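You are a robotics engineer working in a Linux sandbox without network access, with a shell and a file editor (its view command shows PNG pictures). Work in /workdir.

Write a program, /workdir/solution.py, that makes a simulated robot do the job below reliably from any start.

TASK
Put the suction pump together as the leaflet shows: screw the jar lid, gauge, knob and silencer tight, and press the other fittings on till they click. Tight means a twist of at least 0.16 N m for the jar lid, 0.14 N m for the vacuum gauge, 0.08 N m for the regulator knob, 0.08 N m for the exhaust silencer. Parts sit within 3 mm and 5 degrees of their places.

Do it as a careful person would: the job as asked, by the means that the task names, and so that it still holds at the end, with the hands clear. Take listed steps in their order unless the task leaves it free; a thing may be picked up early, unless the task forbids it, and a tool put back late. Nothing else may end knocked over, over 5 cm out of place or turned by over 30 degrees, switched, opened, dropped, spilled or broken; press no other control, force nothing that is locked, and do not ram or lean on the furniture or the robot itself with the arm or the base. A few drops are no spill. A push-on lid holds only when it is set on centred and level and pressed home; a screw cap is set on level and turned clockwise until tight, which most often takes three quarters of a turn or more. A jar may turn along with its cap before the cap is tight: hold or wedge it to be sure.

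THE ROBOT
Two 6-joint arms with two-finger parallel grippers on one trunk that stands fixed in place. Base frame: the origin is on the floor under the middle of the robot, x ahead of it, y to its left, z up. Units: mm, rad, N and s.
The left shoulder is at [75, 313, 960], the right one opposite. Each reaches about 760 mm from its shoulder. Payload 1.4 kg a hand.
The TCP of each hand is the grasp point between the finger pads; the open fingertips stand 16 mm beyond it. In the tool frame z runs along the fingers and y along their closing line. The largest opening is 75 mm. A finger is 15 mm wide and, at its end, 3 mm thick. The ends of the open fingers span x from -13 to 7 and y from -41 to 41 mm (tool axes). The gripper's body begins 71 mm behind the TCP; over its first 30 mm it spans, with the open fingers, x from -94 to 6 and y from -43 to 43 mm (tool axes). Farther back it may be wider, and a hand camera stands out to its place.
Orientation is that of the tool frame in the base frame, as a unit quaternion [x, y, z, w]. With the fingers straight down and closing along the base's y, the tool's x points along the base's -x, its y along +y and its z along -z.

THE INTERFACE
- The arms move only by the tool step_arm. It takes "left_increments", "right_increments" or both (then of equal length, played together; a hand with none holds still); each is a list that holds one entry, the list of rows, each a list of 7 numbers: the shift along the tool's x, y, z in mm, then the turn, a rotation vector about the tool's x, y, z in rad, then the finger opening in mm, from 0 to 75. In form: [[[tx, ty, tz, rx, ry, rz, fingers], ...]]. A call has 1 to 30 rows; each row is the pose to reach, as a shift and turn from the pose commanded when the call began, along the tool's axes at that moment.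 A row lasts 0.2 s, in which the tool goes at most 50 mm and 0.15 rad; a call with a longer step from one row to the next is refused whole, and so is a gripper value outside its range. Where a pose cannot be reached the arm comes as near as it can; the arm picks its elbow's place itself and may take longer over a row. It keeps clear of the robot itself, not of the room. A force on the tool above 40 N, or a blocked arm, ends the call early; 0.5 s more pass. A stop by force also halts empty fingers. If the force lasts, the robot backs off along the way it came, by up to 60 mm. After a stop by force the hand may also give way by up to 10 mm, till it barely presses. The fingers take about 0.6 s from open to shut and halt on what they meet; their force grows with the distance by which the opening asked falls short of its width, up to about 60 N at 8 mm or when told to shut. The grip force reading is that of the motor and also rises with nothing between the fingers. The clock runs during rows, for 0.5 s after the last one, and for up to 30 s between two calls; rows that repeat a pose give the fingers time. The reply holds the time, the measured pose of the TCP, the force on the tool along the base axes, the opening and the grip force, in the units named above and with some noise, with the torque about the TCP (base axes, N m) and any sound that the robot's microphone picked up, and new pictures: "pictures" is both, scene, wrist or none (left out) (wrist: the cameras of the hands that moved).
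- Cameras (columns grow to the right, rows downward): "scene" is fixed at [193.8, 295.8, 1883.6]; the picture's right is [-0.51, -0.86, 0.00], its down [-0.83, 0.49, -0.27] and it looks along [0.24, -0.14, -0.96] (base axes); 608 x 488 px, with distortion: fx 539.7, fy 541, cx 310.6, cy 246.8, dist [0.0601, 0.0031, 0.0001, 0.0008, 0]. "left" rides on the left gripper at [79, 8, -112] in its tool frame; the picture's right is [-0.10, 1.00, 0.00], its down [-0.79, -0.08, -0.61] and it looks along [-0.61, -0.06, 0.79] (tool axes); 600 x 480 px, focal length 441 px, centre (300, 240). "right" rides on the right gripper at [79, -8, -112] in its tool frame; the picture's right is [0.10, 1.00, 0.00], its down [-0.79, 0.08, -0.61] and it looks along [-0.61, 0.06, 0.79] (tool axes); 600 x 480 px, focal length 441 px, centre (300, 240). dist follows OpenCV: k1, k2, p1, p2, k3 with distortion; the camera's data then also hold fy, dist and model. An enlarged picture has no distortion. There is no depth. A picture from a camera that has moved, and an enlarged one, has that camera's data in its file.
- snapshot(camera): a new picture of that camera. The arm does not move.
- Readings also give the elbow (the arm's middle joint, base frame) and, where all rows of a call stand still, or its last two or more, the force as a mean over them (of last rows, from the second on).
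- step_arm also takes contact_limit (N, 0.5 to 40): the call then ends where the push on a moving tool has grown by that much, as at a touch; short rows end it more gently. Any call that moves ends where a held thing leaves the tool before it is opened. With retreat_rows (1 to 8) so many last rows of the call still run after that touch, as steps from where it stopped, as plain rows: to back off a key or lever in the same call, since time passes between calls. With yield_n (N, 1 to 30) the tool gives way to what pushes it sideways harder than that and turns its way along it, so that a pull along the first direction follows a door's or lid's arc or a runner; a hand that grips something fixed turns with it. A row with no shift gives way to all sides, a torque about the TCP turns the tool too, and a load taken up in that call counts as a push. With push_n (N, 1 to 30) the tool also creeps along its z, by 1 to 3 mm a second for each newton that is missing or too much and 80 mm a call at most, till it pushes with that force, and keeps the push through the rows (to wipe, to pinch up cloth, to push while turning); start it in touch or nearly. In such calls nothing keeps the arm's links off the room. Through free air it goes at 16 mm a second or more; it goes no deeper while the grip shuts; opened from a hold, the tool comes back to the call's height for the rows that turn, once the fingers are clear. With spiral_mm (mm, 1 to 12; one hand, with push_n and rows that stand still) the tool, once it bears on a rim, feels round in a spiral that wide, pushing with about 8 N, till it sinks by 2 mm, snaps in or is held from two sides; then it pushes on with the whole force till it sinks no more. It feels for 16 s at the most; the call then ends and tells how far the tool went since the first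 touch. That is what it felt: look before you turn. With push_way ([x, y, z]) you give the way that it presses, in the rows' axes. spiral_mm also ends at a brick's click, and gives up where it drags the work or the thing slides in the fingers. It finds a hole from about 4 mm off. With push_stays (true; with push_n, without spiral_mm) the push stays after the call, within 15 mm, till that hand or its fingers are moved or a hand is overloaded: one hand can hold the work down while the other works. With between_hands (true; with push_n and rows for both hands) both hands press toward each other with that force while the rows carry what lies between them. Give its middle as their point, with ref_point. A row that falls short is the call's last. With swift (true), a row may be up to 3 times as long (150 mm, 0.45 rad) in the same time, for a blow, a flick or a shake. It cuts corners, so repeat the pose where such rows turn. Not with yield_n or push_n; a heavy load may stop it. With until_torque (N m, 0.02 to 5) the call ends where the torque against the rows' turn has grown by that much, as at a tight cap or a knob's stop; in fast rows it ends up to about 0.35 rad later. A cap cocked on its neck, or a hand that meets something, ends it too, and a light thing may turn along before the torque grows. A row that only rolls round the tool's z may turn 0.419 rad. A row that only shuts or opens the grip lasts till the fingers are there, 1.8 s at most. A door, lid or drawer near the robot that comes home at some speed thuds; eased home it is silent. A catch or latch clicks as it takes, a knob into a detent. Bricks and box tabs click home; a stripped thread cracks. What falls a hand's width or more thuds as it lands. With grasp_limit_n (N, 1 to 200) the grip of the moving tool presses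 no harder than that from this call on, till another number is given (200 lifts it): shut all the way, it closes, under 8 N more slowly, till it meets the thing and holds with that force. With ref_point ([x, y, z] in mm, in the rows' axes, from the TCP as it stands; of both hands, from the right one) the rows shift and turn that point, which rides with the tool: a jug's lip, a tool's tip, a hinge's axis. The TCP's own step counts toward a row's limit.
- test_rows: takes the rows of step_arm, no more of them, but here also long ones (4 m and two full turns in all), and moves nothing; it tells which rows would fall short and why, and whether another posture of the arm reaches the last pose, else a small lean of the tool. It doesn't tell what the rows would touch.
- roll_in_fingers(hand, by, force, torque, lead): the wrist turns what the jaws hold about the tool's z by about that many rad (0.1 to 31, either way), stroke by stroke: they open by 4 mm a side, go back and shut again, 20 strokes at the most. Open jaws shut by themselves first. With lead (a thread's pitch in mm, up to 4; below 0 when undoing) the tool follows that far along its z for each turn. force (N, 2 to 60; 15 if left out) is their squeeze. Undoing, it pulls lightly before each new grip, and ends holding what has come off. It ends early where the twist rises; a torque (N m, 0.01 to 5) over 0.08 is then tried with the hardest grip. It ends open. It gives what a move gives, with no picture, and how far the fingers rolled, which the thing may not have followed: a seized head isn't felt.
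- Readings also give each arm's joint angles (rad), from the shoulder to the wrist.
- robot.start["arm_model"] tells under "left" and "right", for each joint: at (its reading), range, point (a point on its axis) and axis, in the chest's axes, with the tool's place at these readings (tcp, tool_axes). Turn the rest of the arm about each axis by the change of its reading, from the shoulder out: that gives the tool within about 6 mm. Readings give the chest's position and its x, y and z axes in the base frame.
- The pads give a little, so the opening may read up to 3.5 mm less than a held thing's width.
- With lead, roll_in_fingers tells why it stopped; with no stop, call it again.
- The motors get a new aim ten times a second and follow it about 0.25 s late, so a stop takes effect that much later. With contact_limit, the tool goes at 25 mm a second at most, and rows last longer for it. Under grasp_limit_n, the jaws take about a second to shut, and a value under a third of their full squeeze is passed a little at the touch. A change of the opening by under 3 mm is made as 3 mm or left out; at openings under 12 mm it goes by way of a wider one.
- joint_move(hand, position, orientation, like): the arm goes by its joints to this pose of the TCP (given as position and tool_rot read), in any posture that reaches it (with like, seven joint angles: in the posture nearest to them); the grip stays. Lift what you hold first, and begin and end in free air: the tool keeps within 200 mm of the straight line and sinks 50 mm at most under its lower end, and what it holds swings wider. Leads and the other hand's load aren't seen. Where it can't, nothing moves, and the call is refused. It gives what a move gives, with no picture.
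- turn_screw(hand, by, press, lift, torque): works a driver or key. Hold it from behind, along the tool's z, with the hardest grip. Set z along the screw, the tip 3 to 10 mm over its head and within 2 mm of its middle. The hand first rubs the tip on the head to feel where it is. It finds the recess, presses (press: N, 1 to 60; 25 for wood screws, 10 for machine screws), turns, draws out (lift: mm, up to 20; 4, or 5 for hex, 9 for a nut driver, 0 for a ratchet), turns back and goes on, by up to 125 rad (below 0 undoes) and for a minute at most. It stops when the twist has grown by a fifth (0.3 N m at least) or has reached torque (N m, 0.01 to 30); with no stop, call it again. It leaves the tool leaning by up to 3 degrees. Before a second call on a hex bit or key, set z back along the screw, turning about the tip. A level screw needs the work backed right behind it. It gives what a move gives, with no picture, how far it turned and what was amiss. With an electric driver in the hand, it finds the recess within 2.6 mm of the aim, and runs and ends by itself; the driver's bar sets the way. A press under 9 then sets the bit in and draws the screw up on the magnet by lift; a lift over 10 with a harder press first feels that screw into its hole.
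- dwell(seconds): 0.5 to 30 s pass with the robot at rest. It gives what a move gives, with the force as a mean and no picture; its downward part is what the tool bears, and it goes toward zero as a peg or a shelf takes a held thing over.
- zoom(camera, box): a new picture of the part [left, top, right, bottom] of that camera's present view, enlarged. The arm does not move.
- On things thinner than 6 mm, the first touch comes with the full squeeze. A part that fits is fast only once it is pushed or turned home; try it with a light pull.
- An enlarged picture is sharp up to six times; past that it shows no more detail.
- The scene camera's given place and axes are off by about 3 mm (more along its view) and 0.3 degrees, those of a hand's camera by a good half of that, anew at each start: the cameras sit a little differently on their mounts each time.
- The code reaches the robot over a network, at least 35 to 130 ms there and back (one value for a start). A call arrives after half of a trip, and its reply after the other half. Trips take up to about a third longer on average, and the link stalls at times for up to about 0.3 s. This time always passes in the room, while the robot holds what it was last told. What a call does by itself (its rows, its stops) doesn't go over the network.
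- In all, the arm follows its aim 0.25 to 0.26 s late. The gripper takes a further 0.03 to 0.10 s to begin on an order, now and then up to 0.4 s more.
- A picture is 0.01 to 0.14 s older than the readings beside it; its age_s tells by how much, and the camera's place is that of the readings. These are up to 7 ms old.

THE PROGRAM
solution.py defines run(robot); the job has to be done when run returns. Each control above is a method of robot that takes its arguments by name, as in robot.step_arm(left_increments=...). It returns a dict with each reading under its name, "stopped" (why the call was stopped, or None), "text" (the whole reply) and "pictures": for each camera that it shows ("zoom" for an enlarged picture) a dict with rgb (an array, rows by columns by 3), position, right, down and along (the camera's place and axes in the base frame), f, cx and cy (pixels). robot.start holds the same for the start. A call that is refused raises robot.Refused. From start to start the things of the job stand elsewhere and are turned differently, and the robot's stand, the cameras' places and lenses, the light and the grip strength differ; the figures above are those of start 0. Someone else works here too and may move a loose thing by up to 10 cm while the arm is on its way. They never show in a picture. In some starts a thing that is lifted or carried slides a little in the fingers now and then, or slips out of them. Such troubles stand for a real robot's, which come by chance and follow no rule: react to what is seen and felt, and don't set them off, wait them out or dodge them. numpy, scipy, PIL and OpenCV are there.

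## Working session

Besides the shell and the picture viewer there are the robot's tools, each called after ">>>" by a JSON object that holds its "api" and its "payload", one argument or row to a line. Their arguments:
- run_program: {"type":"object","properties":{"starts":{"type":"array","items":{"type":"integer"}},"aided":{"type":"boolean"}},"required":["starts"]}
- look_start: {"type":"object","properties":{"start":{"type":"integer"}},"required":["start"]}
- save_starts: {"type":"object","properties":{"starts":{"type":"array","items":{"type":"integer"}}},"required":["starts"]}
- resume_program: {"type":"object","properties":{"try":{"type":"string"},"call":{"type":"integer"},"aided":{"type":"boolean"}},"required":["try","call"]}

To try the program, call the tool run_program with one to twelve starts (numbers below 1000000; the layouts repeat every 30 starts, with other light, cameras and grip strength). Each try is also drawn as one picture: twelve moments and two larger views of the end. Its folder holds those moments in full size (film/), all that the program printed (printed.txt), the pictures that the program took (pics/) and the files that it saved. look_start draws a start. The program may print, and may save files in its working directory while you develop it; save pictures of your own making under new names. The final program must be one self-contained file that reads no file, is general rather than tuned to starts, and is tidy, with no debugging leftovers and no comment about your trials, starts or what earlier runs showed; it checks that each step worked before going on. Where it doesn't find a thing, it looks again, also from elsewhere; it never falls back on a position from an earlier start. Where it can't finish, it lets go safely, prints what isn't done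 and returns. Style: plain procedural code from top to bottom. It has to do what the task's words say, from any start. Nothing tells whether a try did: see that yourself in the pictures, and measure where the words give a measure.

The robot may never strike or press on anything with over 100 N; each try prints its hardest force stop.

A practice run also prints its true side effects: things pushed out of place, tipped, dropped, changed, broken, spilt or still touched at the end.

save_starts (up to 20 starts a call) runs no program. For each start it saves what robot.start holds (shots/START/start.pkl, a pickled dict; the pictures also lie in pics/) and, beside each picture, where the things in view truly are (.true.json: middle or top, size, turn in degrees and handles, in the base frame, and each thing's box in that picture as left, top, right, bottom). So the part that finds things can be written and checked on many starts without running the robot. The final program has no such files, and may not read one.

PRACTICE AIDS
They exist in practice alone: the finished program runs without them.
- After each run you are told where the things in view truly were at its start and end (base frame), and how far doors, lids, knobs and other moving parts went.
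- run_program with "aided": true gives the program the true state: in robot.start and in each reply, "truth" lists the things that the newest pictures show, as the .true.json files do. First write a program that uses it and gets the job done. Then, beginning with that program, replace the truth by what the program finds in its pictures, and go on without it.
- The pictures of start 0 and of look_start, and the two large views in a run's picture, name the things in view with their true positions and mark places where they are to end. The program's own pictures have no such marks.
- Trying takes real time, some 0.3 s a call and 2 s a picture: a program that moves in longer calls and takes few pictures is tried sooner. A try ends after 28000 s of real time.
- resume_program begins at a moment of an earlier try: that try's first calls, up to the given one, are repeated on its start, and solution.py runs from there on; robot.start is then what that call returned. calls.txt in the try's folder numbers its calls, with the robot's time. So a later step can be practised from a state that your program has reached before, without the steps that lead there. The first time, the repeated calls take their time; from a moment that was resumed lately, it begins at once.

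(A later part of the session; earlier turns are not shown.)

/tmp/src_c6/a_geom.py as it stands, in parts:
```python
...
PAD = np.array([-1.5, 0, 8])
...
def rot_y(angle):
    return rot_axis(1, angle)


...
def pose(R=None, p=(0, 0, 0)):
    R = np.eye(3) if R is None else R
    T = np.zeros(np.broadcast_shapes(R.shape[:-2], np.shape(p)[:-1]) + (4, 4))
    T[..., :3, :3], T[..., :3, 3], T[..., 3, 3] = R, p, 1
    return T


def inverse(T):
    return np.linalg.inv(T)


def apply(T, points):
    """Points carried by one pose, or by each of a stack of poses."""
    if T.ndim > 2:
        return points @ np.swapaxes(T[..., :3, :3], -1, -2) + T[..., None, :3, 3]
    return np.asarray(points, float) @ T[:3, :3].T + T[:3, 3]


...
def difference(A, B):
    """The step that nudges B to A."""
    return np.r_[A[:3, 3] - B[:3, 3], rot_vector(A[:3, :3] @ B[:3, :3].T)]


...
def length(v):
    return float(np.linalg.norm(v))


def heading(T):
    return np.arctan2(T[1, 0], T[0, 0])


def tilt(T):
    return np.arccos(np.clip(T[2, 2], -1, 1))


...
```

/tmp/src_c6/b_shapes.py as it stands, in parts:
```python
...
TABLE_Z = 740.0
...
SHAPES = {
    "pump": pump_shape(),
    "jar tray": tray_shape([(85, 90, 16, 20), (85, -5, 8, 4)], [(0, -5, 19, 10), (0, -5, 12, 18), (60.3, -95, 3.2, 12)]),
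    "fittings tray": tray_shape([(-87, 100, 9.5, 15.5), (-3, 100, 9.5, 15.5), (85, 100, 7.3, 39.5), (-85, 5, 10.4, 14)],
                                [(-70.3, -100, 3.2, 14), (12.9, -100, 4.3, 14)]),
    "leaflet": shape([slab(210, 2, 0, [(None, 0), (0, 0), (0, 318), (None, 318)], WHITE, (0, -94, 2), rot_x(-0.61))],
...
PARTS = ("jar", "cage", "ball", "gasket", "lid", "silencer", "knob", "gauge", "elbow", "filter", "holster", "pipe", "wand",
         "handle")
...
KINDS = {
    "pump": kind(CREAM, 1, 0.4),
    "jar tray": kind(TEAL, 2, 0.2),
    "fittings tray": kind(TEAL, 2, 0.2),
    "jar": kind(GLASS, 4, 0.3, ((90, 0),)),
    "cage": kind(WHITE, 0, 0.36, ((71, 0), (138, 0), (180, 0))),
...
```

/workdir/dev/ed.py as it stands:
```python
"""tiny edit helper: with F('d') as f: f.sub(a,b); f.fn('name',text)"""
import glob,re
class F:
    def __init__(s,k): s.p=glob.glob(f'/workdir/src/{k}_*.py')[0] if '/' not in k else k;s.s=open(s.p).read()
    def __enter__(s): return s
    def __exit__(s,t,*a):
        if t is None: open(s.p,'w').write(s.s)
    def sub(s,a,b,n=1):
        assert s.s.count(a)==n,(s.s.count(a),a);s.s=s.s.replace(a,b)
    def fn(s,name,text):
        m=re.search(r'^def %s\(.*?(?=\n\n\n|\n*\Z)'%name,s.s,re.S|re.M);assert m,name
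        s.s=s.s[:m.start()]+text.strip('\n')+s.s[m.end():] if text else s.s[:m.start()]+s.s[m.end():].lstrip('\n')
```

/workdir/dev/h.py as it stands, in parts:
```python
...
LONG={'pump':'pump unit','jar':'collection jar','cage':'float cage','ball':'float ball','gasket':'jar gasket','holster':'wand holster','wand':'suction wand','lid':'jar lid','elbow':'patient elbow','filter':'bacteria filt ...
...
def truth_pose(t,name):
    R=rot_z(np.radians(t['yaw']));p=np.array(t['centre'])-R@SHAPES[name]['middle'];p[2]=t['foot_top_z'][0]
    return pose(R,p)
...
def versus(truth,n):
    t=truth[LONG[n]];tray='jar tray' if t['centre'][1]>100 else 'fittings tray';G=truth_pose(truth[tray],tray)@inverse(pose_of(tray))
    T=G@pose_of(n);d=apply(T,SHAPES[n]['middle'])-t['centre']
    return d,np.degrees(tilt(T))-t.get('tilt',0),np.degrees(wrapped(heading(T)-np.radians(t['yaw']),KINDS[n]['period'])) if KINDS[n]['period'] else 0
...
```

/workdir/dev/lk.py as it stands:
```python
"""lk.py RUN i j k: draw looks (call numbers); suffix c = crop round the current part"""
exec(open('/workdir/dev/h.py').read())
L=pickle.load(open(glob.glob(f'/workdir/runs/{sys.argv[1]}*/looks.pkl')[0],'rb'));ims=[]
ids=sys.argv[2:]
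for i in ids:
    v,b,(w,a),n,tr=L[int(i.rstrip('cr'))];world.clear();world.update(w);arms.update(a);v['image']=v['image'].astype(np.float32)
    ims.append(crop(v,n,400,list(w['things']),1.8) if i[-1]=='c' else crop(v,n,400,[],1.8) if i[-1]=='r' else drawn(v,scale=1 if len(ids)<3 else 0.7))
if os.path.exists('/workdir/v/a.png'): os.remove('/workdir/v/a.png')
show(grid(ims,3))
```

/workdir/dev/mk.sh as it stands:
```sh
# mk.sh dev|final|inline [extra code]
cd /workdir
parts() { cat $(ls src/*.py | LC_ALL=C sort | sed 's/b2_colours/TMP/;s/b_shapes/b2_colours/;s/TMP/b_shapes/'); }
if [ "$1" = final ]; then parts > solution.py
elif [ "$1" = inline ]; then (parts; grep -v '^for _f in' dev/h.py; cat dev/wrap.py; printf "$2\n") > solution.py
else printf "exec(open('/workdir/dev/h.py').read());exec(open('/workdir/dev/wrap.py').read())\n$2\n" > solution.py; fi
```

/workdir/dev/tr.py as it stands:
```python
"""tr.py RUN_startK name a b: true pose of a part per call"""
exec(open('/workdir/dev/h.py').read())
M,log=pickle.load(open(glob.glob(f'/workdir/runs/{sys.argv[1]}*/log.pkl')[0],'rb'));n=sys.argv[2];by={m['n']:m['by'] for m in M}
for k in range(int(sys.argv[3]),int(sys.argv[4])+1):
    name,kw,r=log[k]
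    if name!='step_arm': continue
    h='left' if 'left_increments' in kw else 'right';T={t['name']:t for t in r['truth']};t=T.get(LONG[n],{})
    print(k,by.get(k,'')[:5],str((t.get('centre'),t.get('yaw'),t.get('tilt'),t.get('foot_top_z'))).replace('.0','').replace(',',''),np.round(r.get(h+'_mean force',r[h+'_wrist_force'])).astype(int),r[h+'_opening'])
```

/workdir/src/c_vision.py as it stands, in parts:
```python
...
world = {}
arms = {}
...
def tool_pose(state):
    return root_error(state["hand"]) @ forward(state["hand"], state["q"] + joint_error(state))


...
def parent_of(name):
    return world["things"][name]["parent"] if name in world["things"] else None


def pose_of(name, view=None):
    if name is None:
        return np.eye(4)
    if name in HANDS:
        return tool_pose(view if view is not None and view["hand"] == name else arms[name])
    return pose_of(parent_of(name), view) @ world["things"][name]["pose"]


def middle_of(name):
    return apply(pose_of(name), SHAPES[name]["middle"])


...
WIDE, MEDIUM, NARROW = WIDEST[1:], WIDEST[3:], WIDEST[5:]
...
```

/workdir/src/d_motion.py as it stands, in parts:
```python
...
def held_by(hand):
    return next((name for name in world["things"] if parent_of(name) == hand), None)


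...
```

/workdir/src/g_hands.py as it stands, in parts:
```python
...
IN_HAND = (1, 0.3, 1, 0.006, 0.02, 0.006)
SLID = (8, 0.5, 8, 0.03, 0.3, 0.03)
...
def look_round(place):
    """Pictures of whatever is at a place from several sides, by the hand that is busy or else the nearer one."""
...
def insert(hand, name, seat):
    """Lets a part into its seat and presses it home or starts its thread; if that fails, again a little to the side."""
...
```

```bash
cd /workdir && cat > /tmp/a.py <<'EOF'
exec(open('/workdir/dev/h.py').read())
S=pickle.load(open('/tmp/lid.pkl','rb'))
for tr,views,w,a in S:
    world.update(w);arms.update(a)
    print([(round(float(np.degrees(heading(pose_of(n)))),1),tr[LONG[n]]['yaw']) for n in('pump','jar','lid','jar tray')])
print({k:v for k,v in tr['jar lid'].items()})
for d in sorted(glob.glob('/workdir/runs/03[5-7]*')):
    (w,a),_,tr=pickle.load(open(sorted(glob.glob(d+'/cp_8?.pkl'))[0],'rb'));world.update(w);arms.update(a);print('%.1f %.1f |'%(versus(tr,'lid')[2],versus(tr,'elbow')[2]),end=' ')
EOF
python /tmp/a.py
```

```text
[(144.2, 144.0), (54.2, -126.0), (21.3, 22.0), (-90.1, -90.0)]
[(18.3, 18.0), (18.3, 19.0), (34.1, 35.0), (-92.5, -92.0)]
[(172.9, 173.0), (82.9, -97.0), (53.1, 53.0), (-89.7, -90.0)]
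[(37.1, 36.0), (-52.9, -142.0), (2.3, 5.0), (-92.9, -93.0)]
{'name': 'jar lid', 'centre': [333.0, 99.0, 870.0], 'size': [58.0, 58.0, 40.0], 'yaw': 5.0, 'tilt': 0, 'foot_top_z': [850.0, 890.0]}
0.3 -0.5 | 1.0 0.3 | 1.6 0.1 | 0.4 -1.6 | 0.5 -1.2 | 0.4 -0.9 | 1.3 -0.0 | 1.4 -1.6 | 
```

```bash
cd /workdir && grep -A12 "#760 == handle left" runs/037_start35/o.txt | cut -c1-110;  python dev/tr.py 037_start35 handle 758 772; python dev/lk.py 037_start35 762 764 771
```

```text
1521 #760 == handle left
1532 #762 look l pump 0.53/72 held 0.31/189 d[ 0  0 13] tilt 1/22 e1
1536 #764 look l pump 0.53/74 held 0.26/200 d[ 1  0 11] tilt 1/23 e1
1541 #768 trim [ 2.6  3.3 -9.2] -> [ 2.3  1.7 -8.4] 0.4deg 4
1543 #769 lead_in False [-2.7 -1.4 27.1] F [-2. -1.  8.]
1545 #771 look l pump 0.54/75 held 0.26/219 d[ 1  0 10] tilt 1/22 e1
1551 #775 trim [ 3.   3.3 -7.5] -> [ 3.1  3.1 -6.5] 0.7deg 4
1553 #776 lead_in False [-3.5 -2.7 25.4] F [-2. -2.  9.]
1555 #778 look l pump 0.53/79 held 0.76/165 d[-1  0  1] tilt 21/21 e3
1561 #782 trim [14.5  6.1 -5.1] -> [ 1.5  1.1 -0.7] 0.3deg 4
1563 #783 lead_in True [-2.3 -2.1  3.9] F [-0.  0.  1.]
1565 #785 bear 7 [-3.7 -3.2  0.6] 0.7deg F [ 2. -0.  4.]
1566 #786 bear 14 [-6.  -3.1 -2.8] 1.4deg F [-0. -0. 10.]
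758 trim ([289 -7 772] -105 0 [740 805]) [-1  0  0] 42.9
759 set_g ([289 -7 773] -106 0 [740 805]) [-1  0  0] 16.9
760 glide ([289 -7 816] -106 0 [784 849]) [ 0  0 -2] 16.9
761 trave ([540 115 897] 18 22 [848 946]) [-3  1 -1] 16.9
763 glide ([539 115 894] 18 23 [844 944]) [-1 -1  5] 16.9
765 trim ([539 115 894] 18 23 [844 944]) [-4  1  4] 16.9
766 trim ([539 115 894] 17 22 [844 944]) [-5  1  3] 16.9
767 trim ([539 115 894] 17 22 [844 944]) [-5  0  4] 16.9
768 trim ([539 115 894] 17 22 [844 943]) [-8  2  5] 16.9
769 glide ([538 115 893] 17 21 [844 942]) [-2 -1  8] 16.9
770 glide ([539 115 894] 17 22 [844 943]) [ 0 -4  8] 16.9
772 trim ([539 115 894] 17 22 [844 943]) [-4  1  4] 16.9
```

View /workdir/v/a.png

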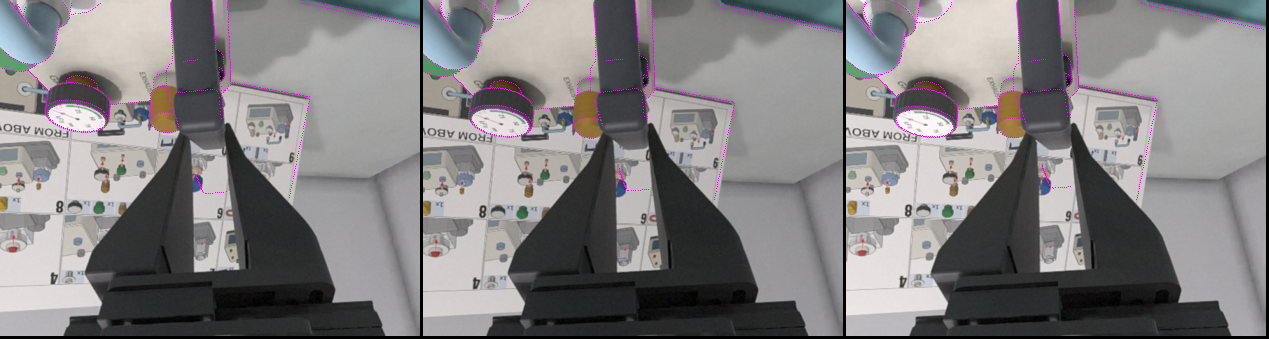

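```bash
cd /workdir && grep -n "refit(" src/*.py dev/wrap.py; cat > /tmp/e.py <<'EOF'
import sys;sys.path.insert(0,'/workdir/dev')
from ed import F
with F('g') as f:
    f.fn('refit','''
def refit(name, view):
    """Fits a held part to a view where it was, or as having slid or swung in the fingers if that is clearly better."""
    was, pivot = pose_of(name), tool_pose(view) @ pose(None, PAD)
    near = best_of(name, [was], [view], IN_HAND, MEDIUM)
    kept = dict(world["things"][name])
    swung = pivot @ pose(rot_y(np.linspace(-0.6, 0.6, 7))) @ inverse(pivot) @ was
    if best_of(name, [was] if name == "ball" else swung, [view], SLID, WIDE) < max(near + 0.1, KINDS[name]["proof"]):
        world["things"][name] = kept
''')
    f.sub("refit(held_by(hand), view, IN_HAND, SLID)","refit(held_by(hand), view)")
    f.sub('def look_round(place):','def look_round(place, distances=(260, 380)):')
    f.sub('None if held_by(hand) else 75, 260)','None if held_by(hand) else 75, distances)')
with F('e') as f:
    f.sub('opening, nearest=200):','opening, distances=(200, 380)):')
    f.sub('(nearest, 380), cost)','distances, cost)')
with F('h') as f:
    f.sub('look_round(middle_of(name))','look_round(middle_of(name), (200, 320))')
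EOF
python /tmp/e.py; cat > dev/rb.py <<'EOF'
"""rb.py RUN..: in-hand refit, recorded against present code"""
exec(open('/workdir/dev/h.py').read())
import copy
_b=best_of;S=[]
def best_of(*a): S.append(_b(*a));return S[-1]
def err(n,tr):
    G=truth_pose(tr['pump unit'],'pump');G[2,3]=TABLE_Z;T=G@inverse(pose_of('pump'))@pose_of(n);t=tr[LONG[n]]
    return length(apply(T,SHAPES[n]['middle'])-t['centre']),(n!='ball')*abs(np.degrees(tilt(T))-t['tilt'])
N=0;t0=time.time()
for d in sorted(sum([glob.glob(f'/workdir/runs/{a}*/looks.pkl') for a in sys.argv[1:]],[])):
    for k,(v,(w0,a0),(w,a),n,tr) in pickle.load(open(d,'rb')).items():
        world.clear();world.update(w);arms.update(a)
        if held_by(v['hand'])!=n or n not in PARTS: continue
        old=err(n,tr);v['image']=v['image'].astype(np.float32);world['things'][n]=w0['things'][n];refit(n,v);new=err(n,tr);N+=1
        if max(old[1],new[1])>4.5 or abs(old[0]-new[0])>2: print(d.split('/')[3],k,n,'old %.0fmm %.0fdeg'%old,'new %.0fmm %.0fdeg'%new,'%.2f %.2f'%tuple(S[-2:]))
print(N,'%.1f s each'%((time.time()-t0)/N))
EOF
export OMP_NUM_THREADS=1 OPENBLAS_NUM_THREADS=1; python dev/rb.py 035 036 033 > /tmp/o1 & python dev/rb.py 037 030 >/tmp/o2; wait; cat /tmp/o1 /tmp/o2
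```

```text
src/g_hands.py:16:def refit(name, view, spread, wider):
src/g_hands.py:38:        refit(held_by(hand), view, IN_HAND, SLID)
033_start34 218 silencer old 8mm 0deg new 6mm 34deg 0.51 0.64
035_start41 505 holster old 3mm 0deg new 4mm 9deg 0.40 0.52
036_start33 133 cage old 2mm 6deg new 2mm 6deg 0.32 0.42
036_start33 493 holster old 4mm 1deg new 20mm 42deg 0.27 0.54
174 0.7 s each
030_start3 1046 handle old 1mm 4deg new 10mm 29deg 0.42 0.61
030_start3 1048 handle old 2mm 1deg new 10mm 30deg 0.39 0.64
037_start35 448 gauge old 6mm 4deg new 1mm 0deg 0.08 0.41
037_start35 490 gauge old 4mm 5deg new 4mm 5deg 0.31 0.35
037_start35 762 handle old 13mm 21deg new 1mm 1deg 0.29 0.72
037_start35 764 handle old 12mm 22deg new 1mm 1deg 0.30 0.74
037_start35 771 handle old 10mm 21deg new 1mm 1deg 0.30 0.71
250 0.7 s each
```

```bash
cd /workdir && cat > /tmp/e.py <<'EOF'
import sys;sys.path.insert(0,'/workdir/dev')
from ed import F
with F('g') as f:
    f.fn('refit','''
def refit(name, view):
    """Fits a held part to a view where it was, or as having slid or swung in the fingers if that is clearly better."""
    was, pivot = pose_of(name), pose_of(parent_of(name)) @ pose(None, PAD)
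    near = best_of(name, [was], [view], IN_HAND, MEDIUM)
    trials = [(max(near + 0.08, KINDS[name]["proof"] - 0.05), world["things"][name])]
    for angle in [0] if name == "ball" else np.linspace(-0.6, 0.6, 7):
        share = best_of(name, [pivot @ pose(rot_y(angle)) @ inverse(pivot) @ was], [view], SLID, WIDE)
        trials.append((share - 0.45 * length(difference(pose_of(name), was)[3:]), world["things"][name]))
    world["things"][name] = max(trials, key=lambda trial: trial[0])[1]
''')
with F('/workdir/dev/rb.py') as f:
    f.sub("'%.2f %.2f'%tuple(S[-2:])","'%.2f %.2f'%(S[0],max(S[1:])),'moved %.0f'%mv")
    f.sub("refit(n,v);","S.clear();T=pose_of(n);refit(n,v);mv=np.degrees(length(difference(T,pose_of(n))[3:]));")
    f.sub("or abs(old[0]-new[0])>2","or abs(old[0]-new[0])>2 or mv>6")
EOF
python /tmp/e.py; export OMP_NUM_THREADS=1 OPENBLAS_NUM_THREADS=1; python dev/rb.py 035 036 033 > /tmp/o1 & python dev/rb.py 037 030 >/tmp/o2; wait; cat /tmp/o1 /tmp/o2
```

```text
035_start41 228 silencer old 3mm 0deg new 3mm 0deg 0.29 0.50 moved 7
035_start41 505 holster old 3mm 0deg new 5mm 7deg 0.40 0.52 moved 7
036_start33 133 cage old 2mm 6deg new 2mm 6deg 0.32 0.42 moved 0
174 0.7 s each
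030_start0 134 jar old 4mm 1deg new 4mm 1deg 0.73 0.77 moved 13
037_start35 448 gauge old 6mm 4deg new 1mm 0deg 0.08 0.41 moved 1
037_start35 490 gauge old 4mm 5deg new 4mm 5deg 0.31 0.35 moved 0
037_start35 762 handle old 13mm 21deg new 1mm 1deg 0.29 0.72 moved 21
037_start35 764 handle old 12mm 22deg new 1mm 1deg 0.30 0.74 moved 22
037_start35 771 handle old 10mm 21deg new 1mm 1deg 0.30 0.71 moved 21
037_start35 778 handle old 1mm 0deg new 1mm 0deg 0.31 0.76 moved 20
250 0.8 s each
```

```bash
cd /workdir && export OMP_NUM_THREADS=1 OPENBLAS_NUM_THREADS=1; python dev/dry.py 0 & python dev/dry.py 7; wait; python dev/s.py dry0 dry7 | grep '!\|end\|File\|Error'; cat > dev/q.sh <<'EOF'
# q.sh RUN: only the lines with something unusual
cd /workdir; python dev/s.py $@ | sed 's/ seat 0\.[0-9]* d\[[ 012-]*\] tilt 0\/[0123]$//; s/ <stopped in row[^>]*left the tool[^>]*> ![^!]*!/ SLIP/g; s/ 20N <snap> 2[0-9]N\| <snap> 20N\| <snap>\| 20N 2[78]N$\| 19N$//; s/ 20N 25N 30N 34N 38N/ 38N/g' | grep -v '^[0-9]*s #[0-9]* [a-z]*:\( [lr][0-9/-]*\(([a-z ]*)\)\?\( [LR]#[0-9]*\)*\)* in[-0-9]*\( st:[lr0-9/-]* T\(5[3-6]\|7[0-4]\|21[3-8]\)[0-9] T[0-9]*\)\?$'
EOF
bash dev/mk.sh inline 'dropping(PARTS)' && python -c "import solution"
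```

```text
 573 #250 end; real 52 []
 557 #239 end; real 43 []
```

>>> {"api": "run_program", "payload": {
  "starts": [39,32],
  "aided": true
}}

```text
start 39: the program ran to its end; ended at 3324 s after 1532 calls; force stops 1, the hardest at 74 N; side effects: none; picture: runs/038_start39/film.png
truly, at the start (base frame, mm): pump unit middle [585.0, 19.0, 799.0], turned 161.0 degrees; collection jar middle [584.0, 443.0, 794.0], turned -86.0 degrees; float cage middle [571.0, 350.0, 768.0], turned 134.0 degrees; float ball middle [500.0, 272.0, 753.0], turned -86.0 degrees; jar gasket middle [495.0, 356.0, 756.0], turned -86.0 degrees; wand holster middle [722.0, 303.0, 783.0], turned 153.0 degrees; suction wand middle [603.0, -335.0, 813.0], turned -90.0 degrees; jar lid middle [484.0, 436.0, 764.0], turned -86.0 degrees; patient elbow middle [403.0, 290.0, 757.0], turned -86.0 degrees; bacteria filter middle [465.0, -191.0, 767.0], turned 3.0 degrees; link pipe middle [400.0, -359.0, 766.0], turned -119.0 degrees; vacuum gauge middle [551.0, -262.0, 759.0], turned -167.0 degrees; regulator knob middle [367.0, -251.0, 758.0], turned -85.0 degrees; exhaust silencer middle [531.0, -167.0, 756.0], turned -167.0 degrees; carrying handle middle [541.0, -361.0, 775.0], turned 105.0 degrees; jar tray middle [500.0, 357.0, 752.0], turned -86.0 degrees
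truly, at the end (base frame, mm): pump unit middle [520.0, 10.0, 799.0], turned 129.0 degrees; collection jar middle [576.0, -58.0, 810.0], turned 39.0 degrees; float cage middle [365.0, -188.0, 762.0], turned -52.0 degrees; wand holster middle [548.0, -111.0, 803.0], turned -166.0 degrees; suction wand middle [573.0, -390.0, 813.0], turned -96.0 degrees; jar lid middle [576.0, -58.0, 870.0], turned 68.0 degrees; patient elbow middle [600.0, -69.0, 889.0], turned 66.0 degrees; bacteria filter middle [331.0, -49.0, 759.0], turned 20.0 degrees; link pipe middle [333.0, 144.0, 764.0], turned -129.0 degrees; vacuum gauge middle [349.0, 2.0, 758.0], turned 16.0 degrees; regulator knob middle [586.0, -242.0, 758.0], turned -62.0 degrees; exhaust silencer middle [433.0, 78.0, 863.0], turned 43.0 degrees; carrying handle middle [445.0, 7.0, 877.0], turned 130.0 degrees; fittings tray middle [479.0, -298.0, 762.0], turned -94.0 degrees; jar tray middle [501.0, 357.0, 752.0], turned -86.0 degrees

start 32: the program ran to its end; ended at 2412 s after 1123 calls; force stops 0; side effects: none; picture: runs/038_start32/film.png
truly, at the start (base frame, mm): pump unit middle [493.0, -3.0, 799.0], turned -87.0 degrees; collection jar middle [477.0, 376.0, 794.0], turned -99.0 degrees; float cage middle [591.0, 189.0, 764.0], turned 2.0 degrees; float ball middle [393.0, 211.0, 753.0], turned -89.0 degrees; jar gasket middle [391.0, 296.0, 756.0], turned -89.0 degrees; wand holster middle [572.0, 285.0, 783.0], turned 10.0 degrees; suction wand middle [486.0, -383.0, 813.0], turned -92.0 degrees; jar lid middle [384.0, 376.0, 764.0], turned -89.0 degrees; patient elbow middle [296.0, 234.0, 757.0], turned -89.0 degrees; bacteria filter middle [509.0, -324.0, 763.0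], turned 48.0 degrees; link pipe middle [302.0, -277.0, 752.0], turned 170.0 degrees; vacuum gauge middle [394.0, -295.0, 759.0], turned -92.0 degrees; regulator knob middle [434.0, -369.0, 758.0], turned 99.0 degrees; exhaust silencer middle [379.0, -237.0, 757.0], turned 94.0 degrees; carrying handle middle [453.0, -278.0, 752.0], turned -86.0 degrees; fittings tray middle [389.0, -295.0, 762.0], turned -92.0 degrees
truly, at the end (base frame, mm): pump unit middle [493.0, -3.0, 799.0], turned -87.0 degrees; collection jar middle [538.0, 172.0, 791.0], turned -97.0 degrees; float cage middle [627.0, 215.0, 758.0], turned 148.0 degrees; float ball middle [393.0, 212.0, 753.0], turned -89.0 degrees; jar gasket middle [391.0, 297.0, 756.0], turned -89.0 degrees; wand holster middle [541.0, 112.0, 803.0], turned 11.0 degrees; suction wand middle [586.0, 66.0, 763.0], turned -147.0 degrees; jar lid middle [384.0, 376.0, 764.0], turned -89.0 degrees; patient elbow middle [296.0, 234.0, 757.0], turned -89.0 degrees; link pipe middle [481.0, 98.0, 791.0], turned 97.0 degrees; vacuum gauge middle [457.0, -107.0, 858.0], turned 7.0 degrees; regulator knob middle [446.0, -44.0, 857.0], turned -145.0 degrees; exhaust silencer middle [519.0, -64.0, 856.0], turned 22.0 degrees; carrying handle middle [556.0, -45.0, 877.0], turned -87.0 degrees; jar tray middle [396.0, 297.0, 752.0], turned -89.0 degrees; fittings tray middle [389.0, -294.0, 762.0], turned -92.0 degrees
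```

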